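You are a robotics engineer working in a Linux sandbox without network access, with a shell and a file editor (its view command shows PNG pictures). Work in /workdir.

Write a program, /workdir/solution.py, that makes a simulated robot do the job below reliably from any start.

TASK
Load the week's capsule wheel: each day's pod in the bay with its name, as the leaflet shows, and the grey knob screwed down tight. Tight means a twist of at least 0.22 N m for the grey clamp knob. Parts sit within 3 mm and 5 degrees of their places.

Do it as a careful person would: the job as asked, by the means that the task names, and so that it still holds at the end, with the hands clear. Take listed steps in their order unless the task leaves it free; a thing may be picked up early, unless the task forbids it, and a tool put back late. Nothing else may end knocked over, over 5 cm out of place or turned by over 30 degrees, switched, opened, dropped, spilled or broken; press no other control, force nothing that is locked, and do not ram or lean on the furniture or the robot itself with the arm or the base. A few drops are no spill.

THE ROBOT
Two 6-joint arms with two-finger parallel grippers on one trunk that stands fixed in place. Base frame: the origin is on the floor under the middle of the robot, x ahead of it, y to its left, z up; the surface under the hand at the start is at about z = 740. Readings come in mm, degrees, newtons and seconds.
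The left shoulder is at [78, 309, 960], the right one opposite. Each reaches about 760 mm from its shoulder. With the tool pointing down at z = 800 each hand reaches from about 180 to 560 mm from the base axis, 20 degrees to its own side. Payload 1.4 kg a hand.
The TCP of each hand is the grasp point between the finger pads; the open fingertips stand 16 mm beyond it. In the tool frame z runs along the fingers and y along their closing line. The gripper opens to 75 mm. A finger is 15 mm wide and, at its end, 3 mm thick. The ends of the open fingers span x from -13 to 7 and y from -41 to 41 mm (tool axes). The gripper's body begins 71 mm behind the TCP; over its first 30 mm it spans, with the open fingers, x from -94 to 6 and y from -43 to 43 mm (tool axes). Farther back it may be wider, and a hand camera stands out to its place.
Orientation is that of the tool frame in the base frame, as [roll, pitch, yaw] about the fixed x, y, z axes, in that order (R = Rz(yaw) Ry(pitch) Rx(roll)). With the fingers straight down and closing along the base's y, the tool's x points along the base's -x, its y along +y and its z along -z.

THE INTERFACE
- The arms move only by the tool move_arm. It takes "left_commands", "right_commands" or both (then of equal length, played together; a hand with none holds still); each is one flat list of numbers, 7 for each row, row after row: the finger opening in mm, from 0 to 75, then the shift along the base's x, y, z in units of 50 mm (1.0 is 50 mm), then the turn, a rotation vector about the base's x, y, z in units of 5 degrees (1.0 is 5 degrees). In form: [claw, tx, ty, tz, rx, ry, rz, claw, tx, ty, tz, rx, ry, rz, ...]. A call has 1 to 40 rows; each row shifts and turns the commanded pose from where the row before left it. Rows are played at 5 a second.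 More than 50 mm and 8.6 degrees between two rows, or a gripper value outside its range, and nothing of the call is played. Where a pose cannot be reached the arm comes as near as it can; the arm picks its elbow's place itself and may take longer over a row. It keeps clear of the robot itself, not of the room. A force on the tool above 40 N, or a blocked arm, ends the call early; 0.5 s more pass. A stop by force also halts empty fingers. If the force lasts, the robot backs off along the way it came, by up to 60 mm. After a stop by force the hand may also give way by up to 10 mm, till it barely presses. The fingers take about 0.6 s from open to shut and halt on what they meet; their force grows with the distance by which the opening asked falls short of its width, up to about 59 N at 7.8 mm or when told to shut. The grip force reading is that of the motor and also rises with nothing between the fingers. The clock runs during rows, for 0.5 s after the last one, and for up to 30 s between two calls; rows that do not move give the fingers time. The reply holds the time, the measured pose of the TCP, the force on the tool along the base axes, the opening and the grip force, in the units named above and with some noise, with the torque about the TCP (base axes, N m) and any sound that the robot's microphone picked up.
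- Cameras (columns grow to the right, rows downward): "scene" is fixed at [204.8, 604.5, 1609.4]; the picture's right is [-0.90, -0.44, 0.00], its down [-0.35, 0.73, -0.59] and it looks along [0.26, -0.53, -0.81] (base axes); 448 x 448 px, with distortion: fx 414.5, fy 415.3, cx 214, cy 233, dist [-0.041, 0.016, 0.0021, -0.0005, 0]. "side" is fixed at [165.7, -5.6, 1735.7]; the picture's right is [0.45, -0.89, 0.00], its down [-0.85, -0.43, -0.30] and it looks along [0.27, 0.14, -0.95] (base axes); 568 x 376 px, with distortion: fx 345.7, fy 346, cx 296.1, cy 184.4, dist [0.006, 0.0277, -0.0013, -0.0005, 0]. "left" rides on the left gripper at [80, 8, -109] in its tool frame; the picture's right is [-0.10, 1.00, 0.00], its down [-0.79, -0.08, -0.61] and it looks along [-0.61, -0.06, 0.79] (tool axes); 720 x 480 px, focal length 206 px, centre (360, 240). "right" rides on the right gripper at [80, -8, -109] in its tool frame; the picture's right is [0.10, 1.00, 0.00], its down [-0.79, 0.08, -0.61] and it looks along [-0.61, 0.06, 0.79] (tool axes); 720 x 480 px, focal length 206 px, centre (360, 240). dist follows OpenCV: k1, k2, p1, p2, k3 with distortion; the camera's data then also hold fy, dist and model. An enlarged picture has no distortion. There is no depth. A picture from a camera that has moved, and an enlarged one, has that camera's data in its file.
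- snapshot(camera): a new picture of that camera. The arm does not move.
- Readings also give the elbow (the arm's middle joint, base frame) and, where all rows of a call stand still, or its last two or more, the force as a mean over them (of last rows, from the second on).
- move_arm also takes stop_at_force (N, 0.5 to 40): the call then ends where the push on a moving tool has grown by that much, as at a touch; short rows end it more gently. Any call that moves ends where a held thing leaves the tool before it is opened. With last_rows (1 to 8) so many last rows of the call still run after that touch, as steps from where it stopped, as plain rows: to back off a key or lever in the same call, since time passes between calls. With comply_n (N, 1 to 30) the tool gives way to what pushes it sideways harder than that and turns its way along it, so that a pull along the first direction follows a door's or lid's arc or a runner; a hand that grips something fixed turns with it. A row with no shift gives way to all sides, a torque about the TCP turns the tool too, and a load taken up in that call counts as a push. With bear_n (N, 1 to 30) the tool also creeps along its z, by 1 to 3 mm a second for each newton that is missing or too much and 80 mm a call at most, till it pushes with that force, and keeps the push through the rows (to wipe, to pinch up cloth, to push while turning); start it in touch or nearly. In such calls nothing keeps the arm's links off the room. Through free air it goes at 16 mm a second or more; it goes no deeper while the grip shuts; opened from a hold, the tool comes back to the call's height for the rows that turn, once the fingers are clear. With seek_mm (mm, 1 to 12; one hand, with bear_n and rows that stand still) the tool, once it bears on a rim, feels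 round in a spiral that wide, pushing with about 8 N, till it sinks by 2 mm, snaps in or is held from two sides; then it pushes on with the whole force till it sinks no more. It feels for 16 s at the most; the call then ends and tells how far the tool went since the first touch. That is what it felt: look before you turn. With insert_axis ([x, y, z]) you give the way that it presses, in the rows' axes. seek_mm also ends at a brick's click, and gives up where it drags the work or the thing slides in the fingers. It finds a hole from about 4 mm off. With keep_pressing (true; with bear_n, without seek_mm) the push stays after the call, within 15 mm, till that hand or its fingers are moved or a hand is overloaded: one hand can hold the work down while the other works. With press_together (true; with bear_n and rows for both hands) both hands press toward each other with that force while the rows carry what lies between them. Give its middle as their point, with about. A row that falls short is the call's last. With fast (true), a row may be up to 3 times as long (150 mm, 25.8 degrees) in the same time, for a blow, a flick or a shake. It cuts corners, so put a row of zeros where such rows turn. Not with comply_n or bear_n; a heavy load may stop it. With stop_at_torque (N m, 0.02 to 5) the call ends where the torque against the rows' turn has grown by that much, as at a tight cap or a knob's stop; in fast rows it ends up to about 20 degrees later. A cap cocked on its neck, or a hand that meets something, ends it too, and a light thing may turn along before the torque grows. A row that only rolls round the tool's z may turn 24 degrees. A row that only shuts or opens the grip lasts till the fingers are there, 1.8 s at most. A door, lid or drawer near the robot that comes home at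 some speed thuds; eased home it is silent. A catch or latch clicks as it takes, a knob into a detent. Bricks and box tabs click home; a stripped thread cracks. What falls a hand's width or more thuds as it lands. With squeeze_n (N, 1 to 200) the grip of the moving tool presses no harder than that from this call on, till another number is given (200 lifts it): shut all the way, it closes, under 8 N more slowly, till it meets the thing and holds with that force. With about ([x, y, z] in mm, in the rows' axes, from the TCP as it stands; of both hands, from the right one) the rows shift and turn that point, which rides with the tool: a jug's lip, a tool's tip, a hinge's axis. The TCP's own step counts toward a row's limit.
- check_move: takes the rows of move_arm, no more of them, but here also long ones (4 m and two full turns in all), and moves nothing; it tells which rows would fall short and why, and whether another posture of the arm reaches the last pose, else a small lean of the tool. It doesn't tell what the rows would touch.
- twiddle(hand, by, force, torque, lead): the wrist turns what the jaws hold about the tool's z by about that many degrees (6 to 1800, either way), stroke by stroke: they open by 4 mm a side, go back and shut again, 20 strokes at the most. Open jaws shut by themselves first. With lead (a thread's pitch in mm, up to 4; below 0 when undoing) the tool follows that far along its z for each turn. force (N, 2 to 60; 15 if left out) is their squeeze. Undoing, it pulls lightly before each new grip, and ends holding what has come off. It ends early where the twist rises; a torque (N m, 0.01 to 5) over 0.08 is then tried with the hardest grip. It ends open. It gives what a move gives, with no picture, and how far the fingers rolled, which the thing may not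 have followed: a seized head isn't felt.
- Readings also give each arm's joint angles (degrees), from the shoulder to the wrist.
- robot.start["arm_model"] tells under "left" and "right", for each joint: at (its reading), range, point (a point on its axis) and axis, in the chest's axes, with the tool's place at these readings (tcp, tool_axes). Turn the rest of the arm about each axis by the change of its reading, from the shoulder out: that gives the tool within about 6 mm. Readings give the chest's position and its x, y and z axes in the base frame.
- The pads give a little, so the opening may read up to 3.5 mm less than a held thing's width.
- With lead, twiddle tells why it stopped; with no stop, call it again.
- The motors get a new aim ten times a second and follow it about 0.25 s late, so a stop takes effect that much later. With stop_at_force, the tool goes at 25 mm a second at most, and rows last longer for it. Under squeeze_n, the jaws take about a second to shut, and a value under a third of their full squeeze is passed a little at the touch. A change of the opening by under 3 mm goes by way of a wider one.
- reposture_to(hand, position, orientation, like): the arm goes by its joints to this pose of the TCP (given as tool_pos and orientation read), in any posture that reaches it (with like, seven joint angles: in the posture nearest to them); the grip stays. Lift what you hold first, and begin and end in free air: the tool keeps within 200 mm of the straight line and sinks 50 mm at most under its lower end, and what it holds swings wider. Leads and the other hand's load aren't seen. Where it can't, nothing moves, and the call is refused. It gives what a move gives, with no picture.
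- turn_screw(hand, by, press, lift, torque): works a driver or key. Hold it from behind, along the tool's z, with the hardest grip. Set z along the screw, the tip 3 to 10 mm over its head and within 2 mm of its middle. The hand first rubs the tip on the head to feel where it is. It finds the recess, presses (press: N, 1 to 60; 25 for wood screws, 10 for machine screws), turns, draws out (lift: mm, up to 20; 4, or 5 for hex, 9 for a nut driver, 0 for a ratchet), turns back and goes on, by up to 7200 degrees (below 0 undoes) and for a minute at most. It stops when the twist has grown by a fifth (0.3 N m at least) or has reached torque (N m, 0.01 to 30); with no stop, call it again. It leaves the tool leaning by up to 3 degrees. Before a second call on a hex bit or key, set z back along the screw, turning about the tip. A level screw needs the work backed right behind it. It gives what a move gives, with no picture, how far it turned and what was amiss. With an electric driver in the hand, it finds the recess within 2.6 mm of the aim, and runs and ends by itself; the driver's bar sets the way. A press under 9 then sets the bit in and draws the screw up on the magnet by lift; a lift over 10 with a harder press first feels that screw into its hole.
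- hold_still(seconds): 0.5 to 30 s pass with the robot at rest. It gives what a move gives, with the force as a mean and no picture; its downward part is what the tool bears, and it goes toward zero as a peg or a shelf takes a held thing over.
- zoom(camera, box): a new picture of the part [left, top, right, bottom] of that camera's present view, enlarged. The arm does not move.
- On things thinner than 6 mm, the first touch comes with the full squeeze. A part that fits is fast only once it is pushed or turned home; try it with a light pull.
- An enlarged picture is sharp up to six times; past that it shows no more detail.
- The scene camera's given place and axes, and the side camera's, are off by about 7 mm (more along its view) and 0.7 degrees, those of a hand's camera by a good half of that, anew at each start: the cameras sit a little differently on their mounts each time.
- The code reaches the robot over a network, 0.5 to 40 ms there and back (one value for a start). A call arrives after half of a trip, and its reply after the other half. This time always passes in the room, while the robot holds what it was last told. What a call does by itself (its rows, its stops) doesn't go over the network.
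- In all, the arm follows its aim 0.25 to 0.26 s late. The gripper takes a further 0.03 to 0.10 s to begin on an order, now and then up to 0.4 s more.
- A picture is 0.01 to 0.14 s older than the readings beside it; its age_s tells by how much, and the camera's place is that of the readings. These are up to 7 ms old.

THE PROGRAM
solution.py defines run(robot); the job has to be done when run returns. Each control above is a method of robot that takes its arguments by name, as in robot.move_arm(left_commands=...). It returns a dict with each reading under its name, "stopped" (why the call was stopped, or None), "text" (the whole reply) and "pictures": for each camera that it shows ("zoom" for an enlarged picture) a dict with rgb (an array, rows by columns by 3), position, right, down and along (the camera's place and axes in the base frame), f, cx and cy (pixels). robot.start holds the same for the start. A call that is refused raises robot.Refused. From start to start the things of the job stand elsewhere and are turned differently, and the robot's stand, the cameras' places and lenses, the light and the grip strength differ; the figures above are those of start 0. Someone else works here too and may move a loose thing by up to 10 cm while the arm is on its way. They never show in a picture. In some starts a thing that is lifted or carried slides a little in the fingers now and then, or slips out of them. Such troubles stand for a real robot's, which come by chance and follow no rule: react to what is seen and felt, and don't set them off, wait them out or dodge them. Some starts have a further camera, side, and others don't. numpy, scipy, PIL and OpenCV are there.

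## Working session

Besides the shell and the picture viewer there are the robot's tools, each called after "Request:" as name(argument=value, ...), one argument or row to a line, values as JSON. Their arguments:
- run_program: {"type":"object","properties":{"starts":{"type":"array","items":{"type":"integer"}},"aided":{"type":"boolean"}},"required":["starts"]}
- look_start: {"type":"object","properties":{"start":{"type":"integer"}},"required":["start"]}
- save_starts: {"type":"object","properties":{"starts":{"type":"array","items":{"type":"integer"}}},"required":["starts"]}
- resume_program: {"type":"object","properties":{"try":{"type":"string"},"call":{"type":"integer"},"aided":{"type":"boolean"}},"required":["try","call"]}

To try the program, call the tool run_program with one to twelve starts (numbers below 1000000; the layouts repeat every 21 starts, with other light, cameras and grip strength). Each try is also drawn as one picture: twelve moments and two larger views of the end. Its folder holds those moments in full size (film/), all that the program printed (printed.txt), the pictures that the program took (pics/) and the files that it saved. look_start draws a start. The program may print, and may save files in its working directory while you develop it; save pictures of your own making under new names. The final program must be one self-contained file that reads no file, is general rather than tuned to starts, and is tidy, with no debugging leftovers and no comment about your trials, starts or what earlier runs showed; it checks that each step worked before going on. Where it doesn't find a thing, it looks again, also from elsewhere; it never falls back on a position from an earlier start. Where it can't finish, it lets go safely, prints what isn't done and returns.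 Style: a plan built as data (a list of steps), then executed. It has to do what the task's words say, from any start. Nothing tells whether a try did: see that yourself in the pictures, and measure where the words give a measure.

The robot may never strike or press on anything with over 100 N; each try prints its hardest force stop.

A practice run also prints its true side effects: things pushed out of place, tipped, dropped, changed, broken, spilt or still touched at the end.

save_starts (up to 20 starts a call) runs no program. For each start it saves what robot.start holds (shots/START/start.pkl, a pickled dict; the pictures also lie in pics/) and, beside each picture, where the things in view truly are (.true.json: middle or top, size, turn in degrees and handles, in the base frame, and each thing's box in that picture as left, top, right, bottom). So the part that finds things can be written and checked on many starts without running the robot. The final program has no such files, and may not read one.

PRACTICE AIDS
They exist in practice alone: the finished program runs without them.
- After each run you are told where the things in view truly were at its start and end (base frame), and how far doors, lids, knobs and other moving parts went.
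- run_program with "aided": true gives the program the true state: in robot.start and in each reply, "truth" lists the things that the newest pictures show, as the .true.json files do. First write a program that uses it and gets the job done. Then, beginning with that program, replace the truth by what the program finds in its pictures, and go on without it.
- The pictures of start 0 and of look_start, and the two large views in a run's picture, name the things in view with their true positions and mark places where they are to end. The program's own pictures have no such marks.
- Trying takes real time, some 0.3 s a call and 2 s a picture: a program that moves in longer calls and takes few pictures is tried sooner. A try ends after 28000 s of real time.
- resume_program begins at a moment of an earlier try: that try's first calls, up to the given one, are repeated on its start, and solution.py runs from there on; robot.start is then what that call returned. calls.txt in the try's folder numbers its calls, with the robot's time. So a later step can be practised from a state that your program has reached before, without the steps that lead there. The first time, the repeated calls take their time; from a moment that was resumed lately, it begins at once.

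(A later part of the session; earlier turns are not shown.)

```bash
cd /workdir; rm -rf src_028; cp -r src src_028; for s in 50 72 63; do echo == $s; awk '/> tighten/{f=1} f' runs/028_start$s/log.txt | grep -E "best_swing|stroke|learn|SETBACK|STOP|SOUND" | cut -c1-150 | head -90; done
```

```text
== 50
[500 596s]    learn left fit0.99/157 [ 0.1  1.8 -0.5  0.1  0.2 -0.2]
[501 596s]    learn right fit1.00/147 [-0.6  0.  -0.3  0.   0.1 -0.2]
[501 596s]    best_swing -> [left,[-5.6  0.  25.5] h180.0 t160.0] 
[504 604s]    learn left fit0.99/101 [-0.1 -1.5 -0.2  0.1 -0.1 -0.4]
[509 615s]    stroke 33>-77 h33.3 M [ -6. -15.   8.] F [-5.3  1.   3.4] w28.8 
[512 622s]    stroke -76>34 h49.9 M [-6. -1. -5.] F [-3.8  1.  -0.4] w53.5 
[513 622s]    learn left fit0.98/102 [ 0.  -0.1  0.2  0.2 -0.1 -0. ]
[516 628s]    stroke 34>-71 h33.1 M [ 4. 59.  4.] F [-0.9  0.7  3.8] w31.0 
[519 634s]    stroke -69>34 h49.7 M [-5. -2. -2.] F [-4.   2.3  0.2] w53.6 
[520 634s]    learn left fit0.99/104 [-0.1 -0.2 -0.   0.  -0.   0.1]
[523 640s]    stroke 34>-71 h32.6 M [-3. 40. 14.] F [-2.2  0.4  2. ] w30.3 
[526 646s]    stroke -70>34 h49.2 M [-4.  2. -8.] F [-4.4  2.8 -0.3] w54.2 
[527 646s]    learn left fit0.98/102 [-0.  -0.1 -0.2  0.2 -0.1  0. ]
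[530 652s]    stroke 34>-71 h32.3 M [-17.  -9.   5.] F [-4.2  1.8  4.6] w28.9 
[533 658s]    stroke -70>34 h48.9 M [-7. -4. -4.] F [-2.3  2.7 -0.8] w53.8 
[534 658s]    learn left fit0.98/102 [ 0.3 -0.4  0.1 -0.  -0.  -0.1]
[537 666s]    stroke 34>-71 h31.9 M [-2. 38.  3.] F [-2.5  1.5  4.3] w30.4 
[540 672s]    stroke -70>34 h48.5 M [-3. -3. -8.] F [-3.8  1.8  0. ] w54.6 
[541 672s]    learn left fit0.97/101 [ 0.   0.5  0.1  0.  -0.1 -0.2]
[544 678s]    stroke 34>-71 h31.6 M [ 8. 53.  7.] F [-3.6  0.4  4.5] w30.7 
[547 684s]    stroke -69>34 h48.2 M [-2.  0.  0.] F [-0.6 -0.4  0.1] w54.0 
[548 684s]    learn left fit0.99/105 [ 0.6 -0.6  0.4 -0.  -0.  -0.3]
[551 690s]    stroke 34>-71 h31.3 M [ 6. -1.  4.] F [-4.3  1.   5.1] w29.1 
[554 696s]    stroke -70>34 h47.9 M [-4. -5. -5.] F [-4.2  1.6 -0.3] w53.9 
[555 696s]    learn left fit0.98/102 [-0.3  0.1 -0.3  0.   0.  -0. ]
[558 702s]    stroke 34>-71 h30.8 M [ -5. -10.   2.] F [-5.5  1.5  3.4] w30.3 
[561 708s]    stroke -70>34 h47.4 M [ 1. -1. -1.] F [-3.8  2.7 -0.4] w54.2 
[562 708s]    learn left fit0.99/105 [ 0.6 -0.2 -0.1  0.  -0.1 -0.3]
[565 716s]    stroke 34>-71 h30.5 M [-14.   8.  11.] F [-4.7  1.7  4.5] w30.9 
[568 722s]    stroke -69>30 h47.1 M [-2.  1. -4.] F [-3.5  1.8 -1.1] w53.7 
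[569 722s]    learn left fit0.97/102 [ 0.  -0.1  0.  -0.   0.  -0.1]
[572 728s]    stroke 30>-70 h30.1 M [-4. 23.  4.] F [-4.8  2.1  4.4] w30.2 
[575 735s]    stroke -69>30 h46.7 M [-3. -6. -5.] F [ 0.5  0.5 -1.7] w54.1 
[576 735s]    learn left fit0.97/99 [ 0.2 -0.4  0.2  0.  -0.  -0. ]
[579 742s]    stroke 30>-70 h29.8 M [11. 11.  5.] F [-3.8  1.3  4.4] w28.9 
[582 748s]    stroke -69>30 h46.4 M [-1.  2.  2.] F [ 7.5 -3.3  0. ] w53.9 
[583 748s]    learn left fit0.97/99 [-0.7  0.5  0.4 -0.  -0.  -0.2]
[588 760s]    stroke 30>-70 h29.6 M [-7.  2.  9.] F [-5.   1.6  3.4] w29.5 
[591 766s]    stroke -69>35 h46.2 M [-7.  1. -3.] F [-3.5  1.8  0.3] w54.5 
[592 766s]    learn left fit0.98/106 [ 1.5  1.  -0.4  0.   0.  -1.3]
[597 777s]    stroke 35>-70 h29.0 M [  0. -26.   3.] F [-5.7  1.6  4.3] w31.0 
[600 783s]    stroke -69>31 h45.6 M [-2.  2. -1.] F [-3.3  1.6 -0.9] w53.7 
[601 783s]    learn left fit0.97/102 [ 0.3  0.5 -0.2 -0.   0.  -0.5]
[606 794s]    stroke 31>-69 h28.7 M [-2. 15.  6.] F [-1.3  0.8  6.2] w30.8 
[609 800s]    stroke -68>32 h45.3 M [-3. -1. -2.] F [-3.4  1.4  0.1] w53.6 
[610 800s]    learn left fit0.97/104 [ 1.2  0.2  0.  -0.   0.  -0.8]
[615 811s]    stroke 32>-68 h28.4 M [12. 51.  5.] F [-3.7  1.8  4.6] w29.7 
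[618 817s]    stroke -67>33 h45.0 M [ 0. -1. -2.] F [-4.   2.1 -1. ] w53.7 
[619 817s]    learn left fit0.98/101 [ 0.2 -0.6  0.1 -0.  -0.  -0.2]
[624 828s]    stroke 33>-67 h28.1 M [-10.  49.   6.] F [-3.2  2.2  2.9] w28.4 
[627 834s]    stroke -66>33 h44.7 M [-3.  1. -2.] F [-3.5  1.1  0.5] w53.7 
[628 834s]    learn left fit1.00/114 [ 3.7  1.1 -0.2  0.   0.  -3.7]
[633 844s]    stroke 33>-67 h27.7 M [ 1. 15.  0.] F [-3.3  1.   3.3] w29.6 
[636 850s]    stroke -66>32 h44.3 M [-4. -4.  1.] F [ 2.5 -1.  -0.4] w54.2 
[637 850s]    learn left fit0.97/103 [ 1.2 -0.4  0.4 -0.1  0.  -0.4]
[640 857s]    stroke 32>-58 h27.4 M [-14.  27.   3.] F [-10.4   5.2   3.7] w30.1 
[643 863s]    stroke -57>27 h44.0 M [-4. -3. -5.] F [-3.1  1.8  0.8] w54.0 
[644 863s]    learn left fit0.95/99 [ 0.2 -0.5 -0.3 -0.   0.1 -0.4]
[649 869s]    stroke 27>22 h16.7 M [-22. -23.   5.] F [-1.   1.3  6.6] w28.9 
[650 870s]    stroke 22>17 h16.7 M [-35. -49.  10.] F [-4.2  1.9  4.3] w28.9 
[651 871s]    stroke 17>12 h16.7 M [ -4. -25.  17.] F [-14.2   4.8   5.9] w29.1 
[652 872s]    stroke 12>7 h16.7 M [-14. -22.  19.] F [-12.7   4.8   6.5] w29.1 
[653 873s]    stroke 7>2 h16.7 M [ -6. -27.  18.] F [-13.6   4.4   6. ] w29.1 
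[654 874s]    stroke 2>-3 h16.7 M [-15.  -1.   5.] F [-1.1 -0.1  7.3] w29.1 
[655 875s]    stroke -3>-8 h16.7 M [-2. 12.  2.] F [-0.2 -0.1  7.3] w29.1 
[656 876s]    stroke -8>-13 h16.7 M [-29. -20.   6.] F [-2.   1.2  7.8] w29.1 
[657 877s]    stroke -13>-18 h16.7 M [ 2. 26.  9.] F [ 2.3 -1.2  7.4] w29.1 
[658 878s]    stroke -18>-23 h16.7 M [-29. -26.  13.] F [-12.6   4.6   6. ] w29.1 
[659 879s]    stroke -23>-28 h16.7 M [-37.   6.  11.] F [-4.5  1.7  7.4] w29.1 
[660 880s]    stroke -28>-33 h16.7 M [-10.  14.   1.] F [-10.5   4.4   7.5] w29.0 
[661 881s]    stroke -33>-38 h16.7 M [-2. 29.  5.] F [-3.5  1.1  8.5] w29.0 
[662 882s]    stroke -38>-43 h16.7 M [-32.  10.   4.] F [-6.3  2.9  7.6] w29.0 
[663 883s]    stroke -43>-48 h16.7 M [-10.  -9.   6.] F [-7.1  2.3  7.7] w29.0 
[664 884s]    stroke -48>-53 h16.7 M [-22.  16.   5.] F [-5.1  2.3  5.9] w29.0 
[664 884s]    careful_stroke left [-6.5  0.4 25.3] h179.7 t160.3 27.04 -> 0.00 
[667 890s]    stroke -52>27 h43.7 M [ 2.  7. -1.] F [11.5 -5.2 -0.3] w53.8 
[668 890s]    learn left fit0.98/104 [ 1.3  1.3  0.5 -0.  -0.1 -0.1]
[671 893s]    stroke 27>22 h16.7 M [-4.  9.  8.] F [ 0.9 -0.2  9.1] w30.3 
[672 894s]    stroke 22>17 h16.7 M [-23.  -6.  10.] F [-5.7  2.5  6.8] w29.9 
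[673 895s]    stroke 17>12 h16.7 M [-36.  -6.  13.] F [-10.9   5.3   6.8] w29.9 
[674 896s]    stroke 12>7 h16.7 M [-24. -14.   1.] F [-13.2   5.3   4.9] w29.9 
[675 896s]    stroke 7>2 h16.7 M [-9. -2. 18.] F [-9.   2.6  5.6] w29.9 
[676 897s]    stroke 2>-3 h16.7 M [-13.  -4.  14.] F [-9.4  4.2  5.4] w29.9 
[677 898s]    stroke -3>-8 h16.7 M [-9. 32.  7.] F [0.9 1.2 8. ] w29.8 
[678 899s]    stroke -8>-13 h16.7 M [-17.  22.  11.] F [-1.9  1.   7.9] w29.8 
[679 900s]    stroke -13>-18 h16.7 M [-12.  23.   6.] F [-3.2  1.8  5.9] w29.8 
[680 901s]    stroke -18>-23 h16.7 M [-16.  21.  13.] F [-2.5  1.1  6.9] w29.8 
[681 902s]    stroke -23>-28 h16.7 M [-19.  37.  12.] F [0.3 1.2 7.8] w29.8 
[682 903s]    stroke -28>-33 h16.7 M [-25.  47.  14.] F [-4.5  2.8  7.7] w29.8 
[683 904s]    stroke -33>-38 h16.7 M [-3. 45. 16.] F [ 8.1 -3.1  8.2] w29.8 
== 72
[429 515s]    learn left fit0.97/154 [-0.4  0.6  0.1  0.   0.1  0.1]
[430 515s]    learn right fit0.99/157 [-0.7  0.4 -0.5  0.   0.1  0.1]
[430 515s]    best_swing -> [left,[-5.  0. 26.] h180.0 t165.0] 
[433 523s]    learn left fit0.99/126 [ 0.2 -0.4  0.1  0.2  0.  -0.1]
[438 534s]    stroke 55>-75 h33.2 M [-7. 54. 11.] F [-1.8 -0.4  4.8] w28.9 
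[441 540s]    stroke -74>55 h49.8 M [  4. -14.  -1.] F [-15.7   2.4  -0.7] w54.0 
[442 540s]    learn left fit0.97/115 [ 0.1  0.4 -0.6  0.1  0.1 -0.6]
[445 547s]    stroke 55>-75 h32.6 M [-3. 54.  5.] F [-3.7  0.4  3.9] w29.9 
[448 554s]    stroke -73>55 h49.2 M [-6. -4. -2.] F [-3.9  1.7  0.4] w53.7 
[449 554s]    learn left fit0.91/114 [ 1.2 -0.5  0.4  0.1 -0.1 -0.6]
[452 560s]    stroke 55>-75 h32.4 M [-11.  48.   1.] F [3.5 1.1 5.2] w30.6 
[455 567s]    stroke -72>56 h49.0 M [-8. -1.  0.] F [-2.9  1.5 -0.8] w54.5 
[456 567s]    learn left fit0.91/116 [ 1.1 -0.8  0.2  0.2 -0.1 -1.2]
[459 575s]    stroke 56>-74 h31.9 M [-14.  69.  -1.] F [10.7 -1.   4.7] w31.0 
[462 582s]    stroke -72>57 h48.5 M [-7. -1. -2.] F [-2.6  1.4  0.1] w53.7 
[463 582s]    learn left fit0.94/107 [ 1.7 -0.3  0.2  0.1 -0.  -1.7]
[466 591s]    stroke 57>-73 h31.5 M [-25.  52.   2.] F [10.9 -0.6  5.2] w30.4 
[469 597s]    stroke -70>54 h48.1 M [-17.  -9.  -8.] F [-15.5   4.3  -1.3] w53.7 
[470 597s]    learn left fit0.95/114 [ 0.7 -1.  -0.8  0.1  0.1 -1.1]
[473 606s]    stroke 54>-71 h30.9 M [-13.   9.   1.] F [-4.8  0.4  4.1] w29.2 
[476 612s]    stroke -69>55 h47.5 M [-7.  2. -4.] F [-3.7  1.8 -0.8] w54.4 
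[477 612s]    learn left fit0.93/116 [ 0.4  0.5  0.2  0.1 -0.   0.1]
[480 620s]    stroke 55>-65 h30.7 M [-6. 51. 13.] F [-12.8   2.1   3.4] w29.5 
[483 626s]    stroke -64>55 h47.3 M [-4. -5.  1.] F [-3.9  0.8  0.6] w53.7 
[484 626s]    learn left fit0.93/113 [ 1.3 -1.7  0.1  0.  -0.1 -1.2]
[487 632s]    stroke 55>-65 h30.2 M [-16.  53.   7.] F [-2.   1.4  3.9] w30.7 
[490 638s]    stroke -63>56 h46.8 M [-6.  1. -1.] F [-1.7 -0.1 -0.2] w53.6 
[491 638s]    learn left fit0.94/106 [ 1.6 -0.3  0.1  0.   0.  -1.8]
[494 645s]    stroke 56>-64 h29.8 M [-13.  18.  12.] F [4.4 0.1 3.7] w29.2 
[497 652s]    stroke -62>58 h46.4 M [-6. -5.  0.] F [-4.4  1.4 -0.2] w53.9 
[498 652s]    learn left fit0.94/106 [ 0.3 -0.1  0.1  0.1  0.1 -0.1]
[501 659s]    stroke 58>-62 h29.5 M [-11.  57.   7.] F [-2.5  0.4  4.7] w30.3 
[504 666s]    stroke -61>58 h46.1 M [-5. -2. -4.] F [-2.5  0.6 -0.7] w54.5 
[505 666s]    learn left fit0.94/107 [ 0.9 -0.1  0.   0.  -0.  -0.4]
[508 675s]    stroke 58>-62 h29.0 M [-9. 32.  6.] F [ 2.5 -0.3  5.5] w30.3 
[511 681s]    stroke -61>53 h45.6 M [ -2. -10.   4.] F [-15.5   2.5  -0.9] w53.7 
[512 681s]    learn left fit0.97/111 [ 1.6 -0.4 -0.3 -0.1  0.1 -1.4]
[515 688s]    stroke 53>-62 h28.2 M [ 1. 48.  7.] F [-10.3   0.7   3.3] w29.2 
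[518 694s]    stroke -60>49 h44.8 M [ 1.  1. -4.] F [-4.1  1.2 -0.1] w54.3 
[519 694s]    learn left fit1.00/102 [ 0.3 -2.6  0.   0.   0.  -0.7]
[522 702s]    stroke 49>-56 h28.2 M [-11.   1.  10.] F [-6.6  0.8  3.2] w30.3 
[525 708s]    stroke -54>50 h44.8 M [-4.  0. -5.] F [-0.4 -0.1 -0.1] w54.4 
[526 708s]    learn left fit0.93/115 [ 0.4  0.9  0.2  0.1 -0.  -0.1]
[531 719s]    stroke 50>-50 h27.9 M [-16.  61.   2.] F [-3.2  1.7  3.8] w30.7 
[534 725s]    stroke -49>50 h44.5 M [-5.  0. -3.] F [-3.5  1.6  0.4] w53.7 
[535 725s]    learn left fit0.94/115 [ 3.3  0.8 -0.   0.   0.  -2.9]
[540 734s]    stroke 50>-50 h27.4 M [-1. 60.  7.] F [-3.8  0.9  5.1] w30.1 
[543 740s]    stroke -49>43 h44.0 M [ 0. -9.  0.] F [-13.1   2.9  -0.1] w54.1 
[544 740s]    learn left fit0.93/105 [ 2.6 -1.7 -0.5  0.1  0.1 -2.7]
[547 743s]    stroke 43>38 h16.4 M [23.  8.  6.] F [ 2.9 -0.8  7.9] w29.8 
[548 744s]    stroke 38>33 h16.4 M [-33. -18.  11.] F [-5.8  2.5  7.4] w29.8 
[549 745s]    stroke 33>28 h16.4 M [-27. -42.  14.] F [-17.5   3.8   6.4] w29.8 
[550 746s]    stroke 28>23 h16.4 M [-19.  -8.  10.] F [-3.6  0.8  7.2] w29.8 
[551 747s]    stroke 23>18 h16.4 M [-12.  26.   7.] F [ 0.  -0.3  7.7] w29.8 
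[552 748s]    stroke 18>13 h16.4 M [-13.  16.  10.] F [-5.1  1.   5.6] w29.8 
[553 749s]    stroke 13>8 h16.4 M [-19.  13.  11.] F [0.5 0.3 8.1] w29.8 
[554 750s]    stroke 8>3 h16.4 M [-16.  29.   9.] F [1.7 0.2 8.9] w29.8 
[555 750s]    stroke 3>-2 h16.4 M [-24.  14.   8.] F [-5.3  1.2  6.5] w29.9 
[556 751s]    stroke -2>-7 h16.4 M [-28.  30.   8.] F [-1.9  0.1  7.3] w29.9 
[557 752s]    stroke -7>-12 h16.4 M [-29.  26.   7.] F [-4.4  1.1  6.7] w29.9 
[558 753s]    stroke -12>-17 h16.4 M [-24.  25.   6.] F [-5.2  0.5  6.2] w29.9 
[559 754s]    stroke -17>-22 h16.4 M [-27.  40.   5.] F [-1.7  0.   8.3] w29.9 
[560 755s]    stroke -22>-27 h16.4 M [ 10. -32.  13.] F [-14.6   1.7   6.2] w29.9 
[561 756s]    stroke -27>-32 h16.4 M [ -2. -55.   3.] F [-16.8   3.8   6.8] w29.9 
[562 757s]    stroke -32>-37 h16.4 M [-14.  59.   7.] F [-3.7 -0.1  6.9] w29.9 
[562 757s]    careful_stroke left [-5.2  0.1 28.3] h-177.3 t165.0 42.99 -> 0.00 
[565 762s]    stroke -33>35 h43.4 M [-2.  2. -2.] F [-0.7 -0.7  0.2] w54.6 
[566 762s]    learn left fit0.97/106 [ 0.5  0.5  0.   0.  -0.1 -0.3]
[569 765s]    stroke 35>30 h16.3 M [-23. -14.   5.] F [-1.2  1.4  8. ] w30.8 
[570 766s]    stroke 30>25 h16.3 M [ 0. 36.  1.] F [10.2 -1.2  8.3] w30.8 
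[571 767s]    stroke 25>20 h16.3 M [-19. -24.   6.] F [-1.9  0.5  7. ] w30.8 
[572 768s]    stroke 20>15 h16.3 M [-19.  23.   8.] F [5.3 0.  7.5] w30.8 
[573 769s]    stroke 15>10 h16.3 M [-23.   3.   4.] F [1.  0.1 6.4] w30.8 
[574 770s]    stroke 10>5 h16.3 M [-21.  -5.   1.] F [-1.1 -0.1  8. ] w30.8 
[575 770s]    stroke 5>0 h16.3 M [-6. 14.  4.] F [ 3.  -0.4  8.8] w30.8 
[576 771s]    stroke 0>-5 h16.3 M [-17.  12.   4.] F [0.6 0.1 7.8] w30.8 
[577 772s]    stroke -5>-10 h16.3 M [-25. -11.   3.] F [-6.2  0.7  5.5] w30.8 
[578 773s]    stroke -10>-15 h16.3 M [-5. -1.  5.] F [-3.1  0.   7.8] w30.8 
[579 774s]    stroke -15>-20 h16.3 M [-34.  20.   4.] F [-3.5  1.5  7.3] w30.8 
[580 775s]    stroke -20>-25 h16.3 M [-28.  40.   6.] F [-3.7  2.1  7.7] w30.8 
[580 775s]    careful_stroke left [-5.3 -0.9 28.1] h-179.8 t164.6 35.48 -> 0.00 
[583 781s]    stroke -23>31 h43.3 M [-3. -2. -3.] F [ 1.  -0.3  0.2] w53.7 
[584 781s]    learn left fit0.98/108 [ 0.5 -0.6  0.1  0.   0.  -0.1]
[587 784s]    stroke 31>26 h16.3 M [-28.   5.   8.] F [-0.3  1.   8.6] w31.0 
[588 785s]    stroke 26>21 h16.3 M [-21.  15.   6.] F [0.3 1.4 7.7] w31.0 
[589 786s]    stroke 21>16 h16.3 M [-12.   8.   6.] F [-8.5  2.5  6.1] w31.0 
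[590 787s]    stroke 16>11 h16.3 M [-20.  -5.  15.] F [-12.1   2.9   6.8] w31.0 
[591 788s]    stroke 11>6 h16.3 M [-38.  -8.   8.] F [-6.5  2.2  6.1] w31.0 
[592 788s]    stroke 6>1 h16.3 M [-20. -12.   6.] F [-15.2   3.3   5.3] w31.0 
[593 789s]    stroke 1>-4 h16.3 M [-40.   5.   9.] F [-3.2  1.5  7. ] w31.0 
== 63
[433 494s]    learn left fit0.99/157 [-0.1  2.3 -0.8  0.1  0.2 -0. ]
[434 494s]    learn right fit1.00/148 [ 0.5  0.1 -0.1 -0.   0.  -0.2]
[434 494s]    best_swing -> [left,[-6.6  0.  24.4] h180.0 t150.0] 
[437 501s]    learn left fit1.00/86 [ 0.4 -1.1  0.   0.  -0.  -0.2]
[442 510s]    stroke 34>-76 h33.4 M [19. 12. -1.] F [-3.9  1.8  7. ] w29.0 
[445 517s]    stroke -75>34 h50.0 M [-5. -3. -2.] F [-3.9  1.7 -0.7] w54.0 
[446 517s]    learn left fit1.00/88 [ 0.2  0.4 -0.2  0.1 -0.1  0. ]
[449 522s]    stroke 34>-76 h33.0 M [ -2. -10.   5.] F [-5.   0.9  4.2] w30.8 
[452 529s]    stroke -75>34 h49.6 M [-5. -1. -3.] F [-4.1  1.7  0. ] w53.6 
[453 529s]    learn left fit1.00/87 [-0.5  0.1  0.   0.2 -0.1 -0.1]
[456 535s]    stroke 34>-76 h32.7 M [18. 29.  3.] F [-3.9  1.   4.7] w29.3 
[459 542s]    stroke -74>34 h49.3 M [-3.  0. -2.] F [-2.6  2.1 -0.9] w53.7 
[460 542s]    learn left fit1.00/88 [-0.1 -0.1  0.3  0.  -0.1 -0.1]
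[463 547s]    stroke 34>-76 h32.3 M [2. 7. 1.] F [-4.5  1.9  4.2] w30.6 
[466 554s]    stroke -74>34 h48.9 M [ -6. -12.  -1.] F [-6.9  4.4 -1.8] w53.8 
[467 554s]    learn left fit1.00/88 [ 1.8  1.7  0.3  0.  -0.1 -1.3]
[470 559s]    stroke 34>-76 h31.9 M [-11.  -2.  10.] F [-5.9  2.1  4. ] w29.7 
[473 566s]    stroke -73>36 h48.5 M [-1.  2. -6.] F [-0.4  0.  -0.4] w53.9 
[474 566s]    learn left fit1.00/86 [ 0.  -0.3  0.  -0.   0.  -0.2]
[477 571s]    stroke 36>-74 h31.5 M [14. 10.  7.] F [2.3 0.1 6.2] w30.0 
[480 578s]    stroke -73>36 h48.1 M [-2.  3. -4.] F [-1.7  1.2  0.3] w54.0 
[481 578s]    learn left fit1.00/86 [-0.1 -0.2 -0.3  0.1  0.   0.1]
[484 584s]    stroke 36>-74 h31.1 M [16. 37.  2.] F [ 4.  -0.7  5.2] w30.5 
[487 590s]    stroke -72>36 h47.7 M [  5. -13.   4.] F [-13.1   7.2   0.5] w54.4 
[488 590s]    learn left fit1.00/86 [ 0.4  0.2 -0.5  0.   0.1 -0.4]
[491 595s]    stroke 36>-74 h30.7 M [24. -2.  3.] F [-5.3  1.4  4. ] w28.7 
[494 601s]    stroke -73>36 h47.3 M [-1. -4. -1.] F [-3.5  1.6 -0.3] w53.8 
[495 601s]    learn left fit1.00/86 [ 0.4  0.4  0.2  0.  -0.1 -0.1]
[498 609s]    stroke 36>-74 h30.4 M [-3. -5.  7.] F [-4.   1.   5.5] w30.8 
[501 615s]    stroke -73>37 h47.0 M [-7.  1. -1.] F [-3.9  2.3  0. ] w53.6 
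[502 615s]    learn left fit0.98/86 [ 1.7  1.4  0.1  0.1 -0.1 -1.5]
[505 621s]    stroke 37>-73 h30.0 M [12. 33.  1.] F [-3.1  0.6  5.6] w29.3 
[508 627s]    stroke -71>38 h46.6 M [ 1.  7. -5.] F [ 4.5 -2.   0.8] w53.9 
[509 627s]    learn left fit1.00/83 [ 0.4 -0.4  0.5 -0.  -0.1 -0. ]
[512 636s]    stroke 38>-72 h29.6 M [  1. -14.   7.] F [-6.2  2.9  4.9] w30.3 
[515 642s]    stroke -71>38 h46.2 M [-5. -1. -3.] F [-1.2  1.4  0.6] w54.6 
[516 642s]    learn left fit1.00/83 [ 0.1  0.5 -0.1  0.1 -0.  -0.3]
[519 648s]    stroke 38>-72 h29.2 M [11.  8.  7.] F [-5.2  1.9  4.5] w30.1 
[522 655s]    stroke -70>39 h45.8 M [-5. -2. -1.] F [-2.8  1.4 -1.1] w54.1 
[523 655s]    learn left fit1.00/83 [-0.2 -0.2 -0.2 -0.   0.   0. ]
[526 663s]    stroke 39>-71 h28.8 M [ 9. -5.  5.] F [-4.4  1.3  4.5] w29.4 
[529 669s]    stroke -71>38 h45.4 M [ -2. -14.  -1.] F [-11.    5.3   0. ] w54.5 
[530 669s]    learn left fit1.00/82 [ 0.1  0.4 -0.2  0.1 -0.  -0. ]
[533 675s]    stroke 38>-72 h28.6 M [ -3. -15.  -1.] F [-2.7  1.5  5.2] w30.6 
[536 681s]    stroke -70>39 h45.2 M [  1. -13.   2.] F [-13.3   7.    0.3] w53.7 
[537 681s]    learn left fit1.00/83 [ 1.2  0.8 -0.3  0.   0.  -1.1]
[540 687s]    stroke 39>-71 h28.1 M [ 9. 43.  6.] F [-11.4   1.9   3.5] w29.2 
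[543 693s]    stroke -68>35 h44.7 M [-3.  2. -1.] F [-2.   1.9  0. ] w53.8 
[544 693s]    learn left fit0.99/87 [ 1.4  0.8  0.1 -0.1 -0.  -1.1]
[547 700s]    stroke 35>-70 h27.7 M [ -4. -34.   7.] F [-15.7   4.3   3.2] w29.6 
[550 706s]    stroke -68>36 h44.3 M [-5.  4. -4.] F [-2.3  2.3  0.3] w53.7 
[551 706s]    learn left fit0.99/85 [-0.2  0.1 -0.  -0.   0.1  0.1]
[554 712s]    stroke 36>-64 h27.4 M [-25.  30.   7.] F [-4.2  1.5  4.4] w30.8 
[557 718s]    stroke -62>36 h44.0 M [-3. -2.  1.] F [-2.7  3.1 -0.7] w53.8 
[558 718s]    learn left fit0.87/77 [ 2.6  2.1  1.   1.7 -2.5 -1.5]
[561 724s]    stroke 36>-64 h28.2 M [ -2. -17.   7.] F [-9.   2.6  4.9] w30.7 
[564 730s]    stroke -61>38 h44.8 M [-4. -2. -2.] F [-3.9  2.4 -0.2] w53.8 
[565 730s]    learn left fit1.00/87 [ 2.2  1.1  1.  -0.1 -0.  -1.5]
[568 733s]    stroke 38>33 h16.4 M [-23.  -9.  14.] F [-7.7  2.3  7.3] w29.7 
[569 734s]    stroke 33>28 h16.4 M [-35. -39.  19.] F [-3.9  0.6  7. ] w29.8 
[570 735s]    stroke 28>23 h16.4 M [-42. -12.  14.] F [-4.   2.7  8.7] w29.8 
[571 736s]    stroke 23>18 h16.4 M [-27.   3.   5.] F [-2.7  0.3  9.2] w29.8 
[572 737s]    stroke 18>13 h16.4 M [-27.   3.  10.] F [-1.6  0.2  7.8] w29.8 
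[573 738s]    stroke 13>8 h16.4 M [-31.  15.   8.] F [-2.   1.   8.2] w29.8 
[574 739s]    stroke 8>3 h16.4 M [-24.  16.   9.] F [-2.1 -0.4  8.7] w29.8 
[575 740s]    stroke 3>-2 h16.4 M [-22.   1.  11.] F [-2.8  0.2  8.5] w29.7 
[576 741s]    stroke -2>-7 h16.4 M [-26. -15.  11.] F [-5.   2.3  9.1] w29.7 
[577 742s]    stroke -7>-12 h16.4 M [-2. 31. 14.] F [ 5.5 -2.5  8.3] w29.7 
[578 743s]    stroke -12>-17 h16.4 M [-11.  18.   7.] F [-3.9  0.7  8.2] w29.7 
[579 744s]    stroke -17>-22 h16.4 M [-20.  28.  11.] F [1.5 0.1 8.9] w29.7 
[580 744s]    stroke -22>-27 h16.4 M [-9. -1.  7.] F [-8.4  2.2  9.1] w29.7 
[581 746s]    stroke -27>-32 h16.4 M [-12. -15.   4.] F [-7.6  3.3  9. ] w29.5 
[582 746s]    stroke -32>-37 h16.4 M [3. 5. 4.] F [-3.3  0.4  7.8] w29.5 
[583 747s]    stroke -37>-42 h16.4 M [-2. 13.  0.] F [-4.7  2.3  8.3] w29.3 
[584 748s]    stroke -42>-47 h16.4 M [ 3. 19.  6.] F [-3.6  1.8  8.9] w29.3 
[585 749s]    stroke -47>-52 h16.4 M [0. 9. 8.] F [-5.8  2.7  9. ] w29.3 
[586 750s]    stroke -52>-57 h16.4 M [ 4. 29.  7.] F [-5.1  1.   8. ] w29.3 
[587 751s]    stroke -57>-62 h16.4 M [ 4. 11.  7.] F [-6.8  2.1  6.8] w29.3 
[587 751s]    careful_stroke left [-7.5  0.1 25.7] h-178.6 t149.9 37.66 -> 0.00 
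[590 758s]    stroke -59>39 h43.4 M [-3. -4. -6.] F [-3.6  2.2  0.1] w54.5 
[591 758s]    learn left fit0.99/82 [ 0.6  0.   0.2 -0.   0.1 -0.1]
[594 761s]    stroke 39>34 h15.9 M [-27. -23.  -4.] F [ 0.4 -1.3  6. ] w28.6 
[595 762s]    stroke 34>29 h15.9 M [ -7. -12.  11.] F [-5.1  1.1  7. ] w28.6 
[596 762s]    stroke 29>24 h15.9 M [-18. -15.  12.] F [-2.1  0.9  8.3] w28.6 
[597 763s]    stroke 24>19 h15.9 M [-31.   3.  14.] F [-0.4  0.2  8.5] w28.6 
[598 764s]    stroke 19>14 h15.9 M [-36. -43.   9.] F [-2.9  0.8  8.2] w28.6 
[599 765s]    stroke 14>9 h15.9 M [-41. -44.   7.] F [-3.9  1.1  8.9] w28.6 
[600 766s]    stroke 9>4 h15.9 M [-41. -37.   7.] F [-4.2  1.   8.7] w28.6 
[601 767s]    stroke 4>-1 h15.9 M [-33. -43.  11.] F [-4.1  1.4  8.5] w28.6 
[602 768s]    stroke -1>-6 h15.9 M [-16. -13.   5.] F [-4.2  1.2 10.3] w28.6 
```

```bash
cd /workdir; cat src/g_arm.py
```

```text
# ---------------------------------------------------------------- an arm with its camera

class Setback(Exception):
    """A step did not work out; the job looks again and starts that part anew."""


class Arm:
    """The joints' readings are off by degrees, so every look at the wheel refines a model of
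    those errors (a Kalman filter). The poses that go in and out are true ones, in the world."""

    BASE, ZERO, SAG, TOOL, SLACK = (slice(6 * i, 6 * i + 6) for i in range(5))
    DOUBT = np.array([(40, 40, 12, 0.3, 0.3, 6), (1.5,) * 6, (0, 0.1, 0.1, 0.25, 0.2, 0),
                      (1.5, 1.5, 1.5, 0.5, 0.5, 0.5), (0.15, 0.06, 0.08, 0.1, 0.12, 0.1)]).ravel()
    USUAL_SAG = (0, 0.15, 0.15, 0.45, 0.3, 0)
    DRAG = np.array([0.14, 0.35, 0.3, 0.25, 0.25, 0.22])  # how far a moving joint trails its aim

    def __init__(self, robot, side):
        self.robot, self.side, self.reply = robot, side, robot.start
        self.linkage = Linkage(robot.start["arm_model"][side], np.array(robot.start["chest position"]))
        self.wide = View(robot.start["pictures"][side])
        self.mount = inv(self.read) @ self.wide.stated
        self.aim, self.lead, self.claw = self.read, np.zeros(6), WIDE
        self.base = pose((TABLE - TABLE_HEIGHT) * UP)
        self.errors, self.doubt = np.zeros(30), np.diag(self.DOUBT ** 2)
        self.errors[self.SAG] = self.USUAL_SAG
        self.last_looked = self.joints
        self.white, self.knows_mount = np.ones(3), False
        self.find_fingers(self.wide)

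    def reading(self, name):
        return np.asarray(self.reply[f"{self.side}_{name}"], float)

    @property
    def read(self):
        rotation = Rotation.from_euler("xyz", self.reading("orientation"), degrees=True)
        return pose(self.reading("tool_pos"), rotation.as_matrix())

    @property
    def joints(self):
        return self.linkage.inverse(self.read)[0]

    @property
    def width(self):
        return float(self.reading("grip_width"))

    @property
    def pose(self):
        return self.truly(self.joints, self.errors)

    @property
    def camera(self):
        return self.pose @ self.mount

    # The model of the errors

    def slack_left(self, q):
        return np.exp(-np.abs(q - self.last_looked) / 8)

    def bend(self, q, errors):
        return errors[self.ZERO] + errors[self.SAG] * self.linkage.levers(q) + errors[self.SLACK] * self.slack_left(q)

    def truly(self, q, errors):
        tool = self.linkage.forward(q + self.bend(q, errors))
        return motion(errors[self.BASE]) @ self.base @ tool @ motion(errors[self.TOOL])

    def own(self, T):
        return inv(motion(self.errors[self.BASE]) @ self.base) @ T @ inv(motion(self.errors[self.TOOL]))

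    def room(self, T):
        return self.linkage.inverse(self.own(T), self.errors[self.ZERO])[1]

    def heading_to(self, spot):
        """The direction from the shoulder to a spot."""
        shoulder = apply(motion(self.errors[self.BASE]) @ self.base, self.linkage.base)
        return np.degrees(np.arctan2(*(spot - shoulder)[1::-1]))

    def joints_for(self, T):
        """What to command for a pose. A straight arm is erratic, so it rather falls short."""
        q = true = self.linkage.inverse(self.own(T))[0]
        for _ in range(3):
            q = true - self.bend(q, self.errors)
        return self.linkage.inverse(self.linkage.forward(q), least_bend=9)[0]

    def rebase(self, wheel):
        """Start anew from a wheel that was found at this pose in what was the world so far."""
        self.base = inv(wheel) @ motion(self.errors[self.BASE]) @ self.base
        self.errors[self.BASE] = 0
        self.doubt_wheel((40, 40, 0, 0, 0, 6))

    def doubt_wheel(self, miss=(1, 1, 0, 0, 0, 2)):
        """Allow for the wheel having slid on the board by about that much."""
        ways = np.diag(np.multiply(miss, (1, 1, 0, 0, 0, 1.0)))
        ways[5, :3] = np.radians(miss[5]) * np.cross(UP, self.errors[:3])  # it turns about its own middle
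        self.doubt[self.BASE, self.BASE] += ways.T @ ways

    def learn(self, wheel):
        """Take in a fit of the wheel, made from where the arm stands now."""
        q, kept = self.joints, np.ones(30)
        kept[self.SLACK] = self.slack_left(q)
        self.last_looked, self.errors = q, self.errors * kept
        self.doubt = self.doubt * np.outer(kept, kept) + np.diag((1 - kept ** 2) * self.DOUBT ** 2)
        self.doubt[self.SLACK, self.SLACK] += 0.05 ** 2 * np.eye(6)
        noise = wheel.covariance + np.diag(np.square([0.1, 0.1, 0.2, 0.08, 0.08, 0.05]))
        miss_of = lambda errors: gap(np.eye(4), self.truly(q, errors) @ self.mount @ wheel.pose)
        errors = self.errors
        for _ in range(3):
            miss = miss_of(errors)
            jacobian = np.array([miss_of(errors + 0.01 * step) - miss for step in np.eye(30)]).T / 0.01
            expected = jacobian @ self.doubt @ jacobian.T + noise
            if errors is self.errors and miss @ np.linalg.solve(expected, miss) > 30:
                self.doubt_wheel(miss)
            gain = self.doubt @ jacobian.T @ np.linalg.inv(jacobian @ self.doubt @ jacobian.T + noise)
            errors = self.errors - gain @ (miss + jacobian @ (self.errors - errors))
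        self.errors, self.doubt = errors, self.doubt - gain @ jacobian @ self.doubt

    # Moving

    def play(self, aims, still=1, **options):
        """Command these poses, one a row; returns why the arm stopped early, if it did."""
        aims = [*aims, *[aims[-1] if len(aims) else self.aim] * still]
        for first in range(0, len(aims), 40):
            chunk = aims[first:first + 40]
            steps = np.array([gap(a, b) for a, b in zip([self.aim, *chunk], chunk)])
            rows = np.c_[np.full(len(chunk), self.claw), steps[:, :3] / 50, steps[:, 3:] / 5]
            self.reply = self.robot.move_arm(**{f"{self.side}_commands": rows.ravel().tolist()}, **options)
            why = self.reply["stopped"] or ("out of reach" in self.reply["text"] and "the hand fell short")
            if why:
                self.aim, self.lead = self.read, np.zeros(6)
                return why
            self.aim = chunk[-1]

    @property
    def course(self):
        """Where the joints would stand with nothing in the way."""
        return self.linkage.inverse(self.aim)[0] - self.lead

    def follow(self, path, stride, **options):
        """Go through the joint angles of a path, by at most the stride (mm) a row, easing in and out.
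        The aim leads each joint by what its friction takes."""
        path = np.array([self.course, *np.clip(path, *self.linkage.limits.T + [[0.5], [-0.5]])])
        fine = np.concatenate([np.linspace(a, b, 20, endpoint=False) for a, b in zip(path, path[1:])] + [path[-1:]])
        poses = self.linkage.forward(fine)
        steps = np.array([gap(a, b) for a, b in zip(poses, poses[1:])])
        rows = np.r_[0, np.cumsum(np.maximum(norm(steps[:, :3]) / stride, norm(steps[:, 3:]) / min(stride, 7.0)))]
        count = int(np.ceil(rows[-1])) + (rows[-1] > 1.5) + (rows[-1] == 0)
        pace = np.ones(count)
        pace[[0, -1]] = 0.5
        marks = rows[-1] * np.r_[0, np.cumsum(pace)] / pace.sum()
        courses, aims = np.stack([np.interp(marks, rows, q) for q in fine.T], -1), []
        for before, q in zip(courses, courses[1:]):
            self.lead = np.clip(self.lead + 1.5 * (q - before), -self.DRAG, self.DRAG)
            aims.append(self.linkage.forward(q + self.lead))
        return self.play(aims, **options)

    def trim(self):
        """The rows are relative, so the robot's aim drifts from ours; call this at rest in free air."""
        drift = gap(self.linkage.forward(self.course), self.read)
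        self.aim = nudged(self.aim, drift if norm(drift) > 20 else 0.25 * drift)

    def glide(self, T, stride=15.0, **options):
        """Take the tool to T along a straight line."""
        start = self.truly(self.course, self.errors)
        whole = gap(start, T)
        count = int(max(norm(whole[:3]) / 15, norm(whole[3:]) / 10)) + 1
        return self.follow([self.joints_for(nudged(start, whole * i / count)) for i in range(1, count + 1)], stride, **options)

    def shift(self, step, stride=10.0, **options):
        """Move the aim by a shift in the world's axes."""
        return self.glide(shifted(self.truly(self.course, self.errors), step), stride, **options)

    def approach(self, T, offset):
        """Come to T from T shifted by the offset, every joint from one side, so that friction
        leaves much the same error each time."""
        start, goal = self.joints_for(shifted(T, offset)), self.joints_for(T)
        run_up = start - 4 * self.DRAG * (np.abs(goal - start) < 1.2)
        rise = max(T[2, 3] + offset[2] - self.pose[2, 3], 0) / offset[2]
        self.stop_check(self.follow([self.joints_for(shifted(self.pose, rise * offset)), run_up], 12, still=0))
        self.stop_check(self.follow([start, goal], 5))

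    def stop_check(self, why):
        if why:
            raise Setback(why)

    def relax(self):
        """Stop pushing on whatever the hand touches."""
        self.follow([self.joints], 12)

    def set_claw(self, opening, **options):
        self.claw = float(opening)
        return self.play([], **options)

    # Looking

    def blockers(self):
        """The hand's own parts in its camera's frame, each with a margin."""
        return [(solid.moved(inv(self.mount)), 2.0) for solid in (*finger_solids(self.width), HOUSING)]

    def snapshot(self):
        return View(self.robot.snapshot(camera=self.side)["pictures"][self.side])

    def zoom(self, points):
        """An enlarged picture that holds these points of the world."""
        pixels = np.clip(self.wide.pixels(apply(inv(self.camera), points)), 0, self.wide.size)
        low, high = pixels.min(0), pixels.max(0)
        half = self.wide.size * np.clip(((high - low) / self.wide.size).max(), 1 / 6, 1) / 2
        middle = np.clip((low + high) / 2, half, self.wide.size - half)
        reply = self.robot.zoom(camera=self.side, box=np.r_[middle - half, middle + half].tolist())
        return View(reply["pictures"]["zoom"])

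    def find_fingers(self, view):
        """Learn where the camera sits on the hand, from how it sees the open fingers."""
        edges, guess = finger_edges(self.width), inv(self.mount)
        shifts = np.array(list(itertools.product(range(-12, 13, 2), range(-8, 9), range(-12, 13, 2))), float)
        fit = fit_edges(view, best_shift(view, guess, edges, shifts, 1.0), lambda eye: edges, [],
                        known_within((8, 8, 8, 0.4, 0.4, 0.4)), (3, 2, 1.5, 1))
        if fit.share > 0.6:
            self.mount, self.knows_mount = inv(fit.pose), True
```

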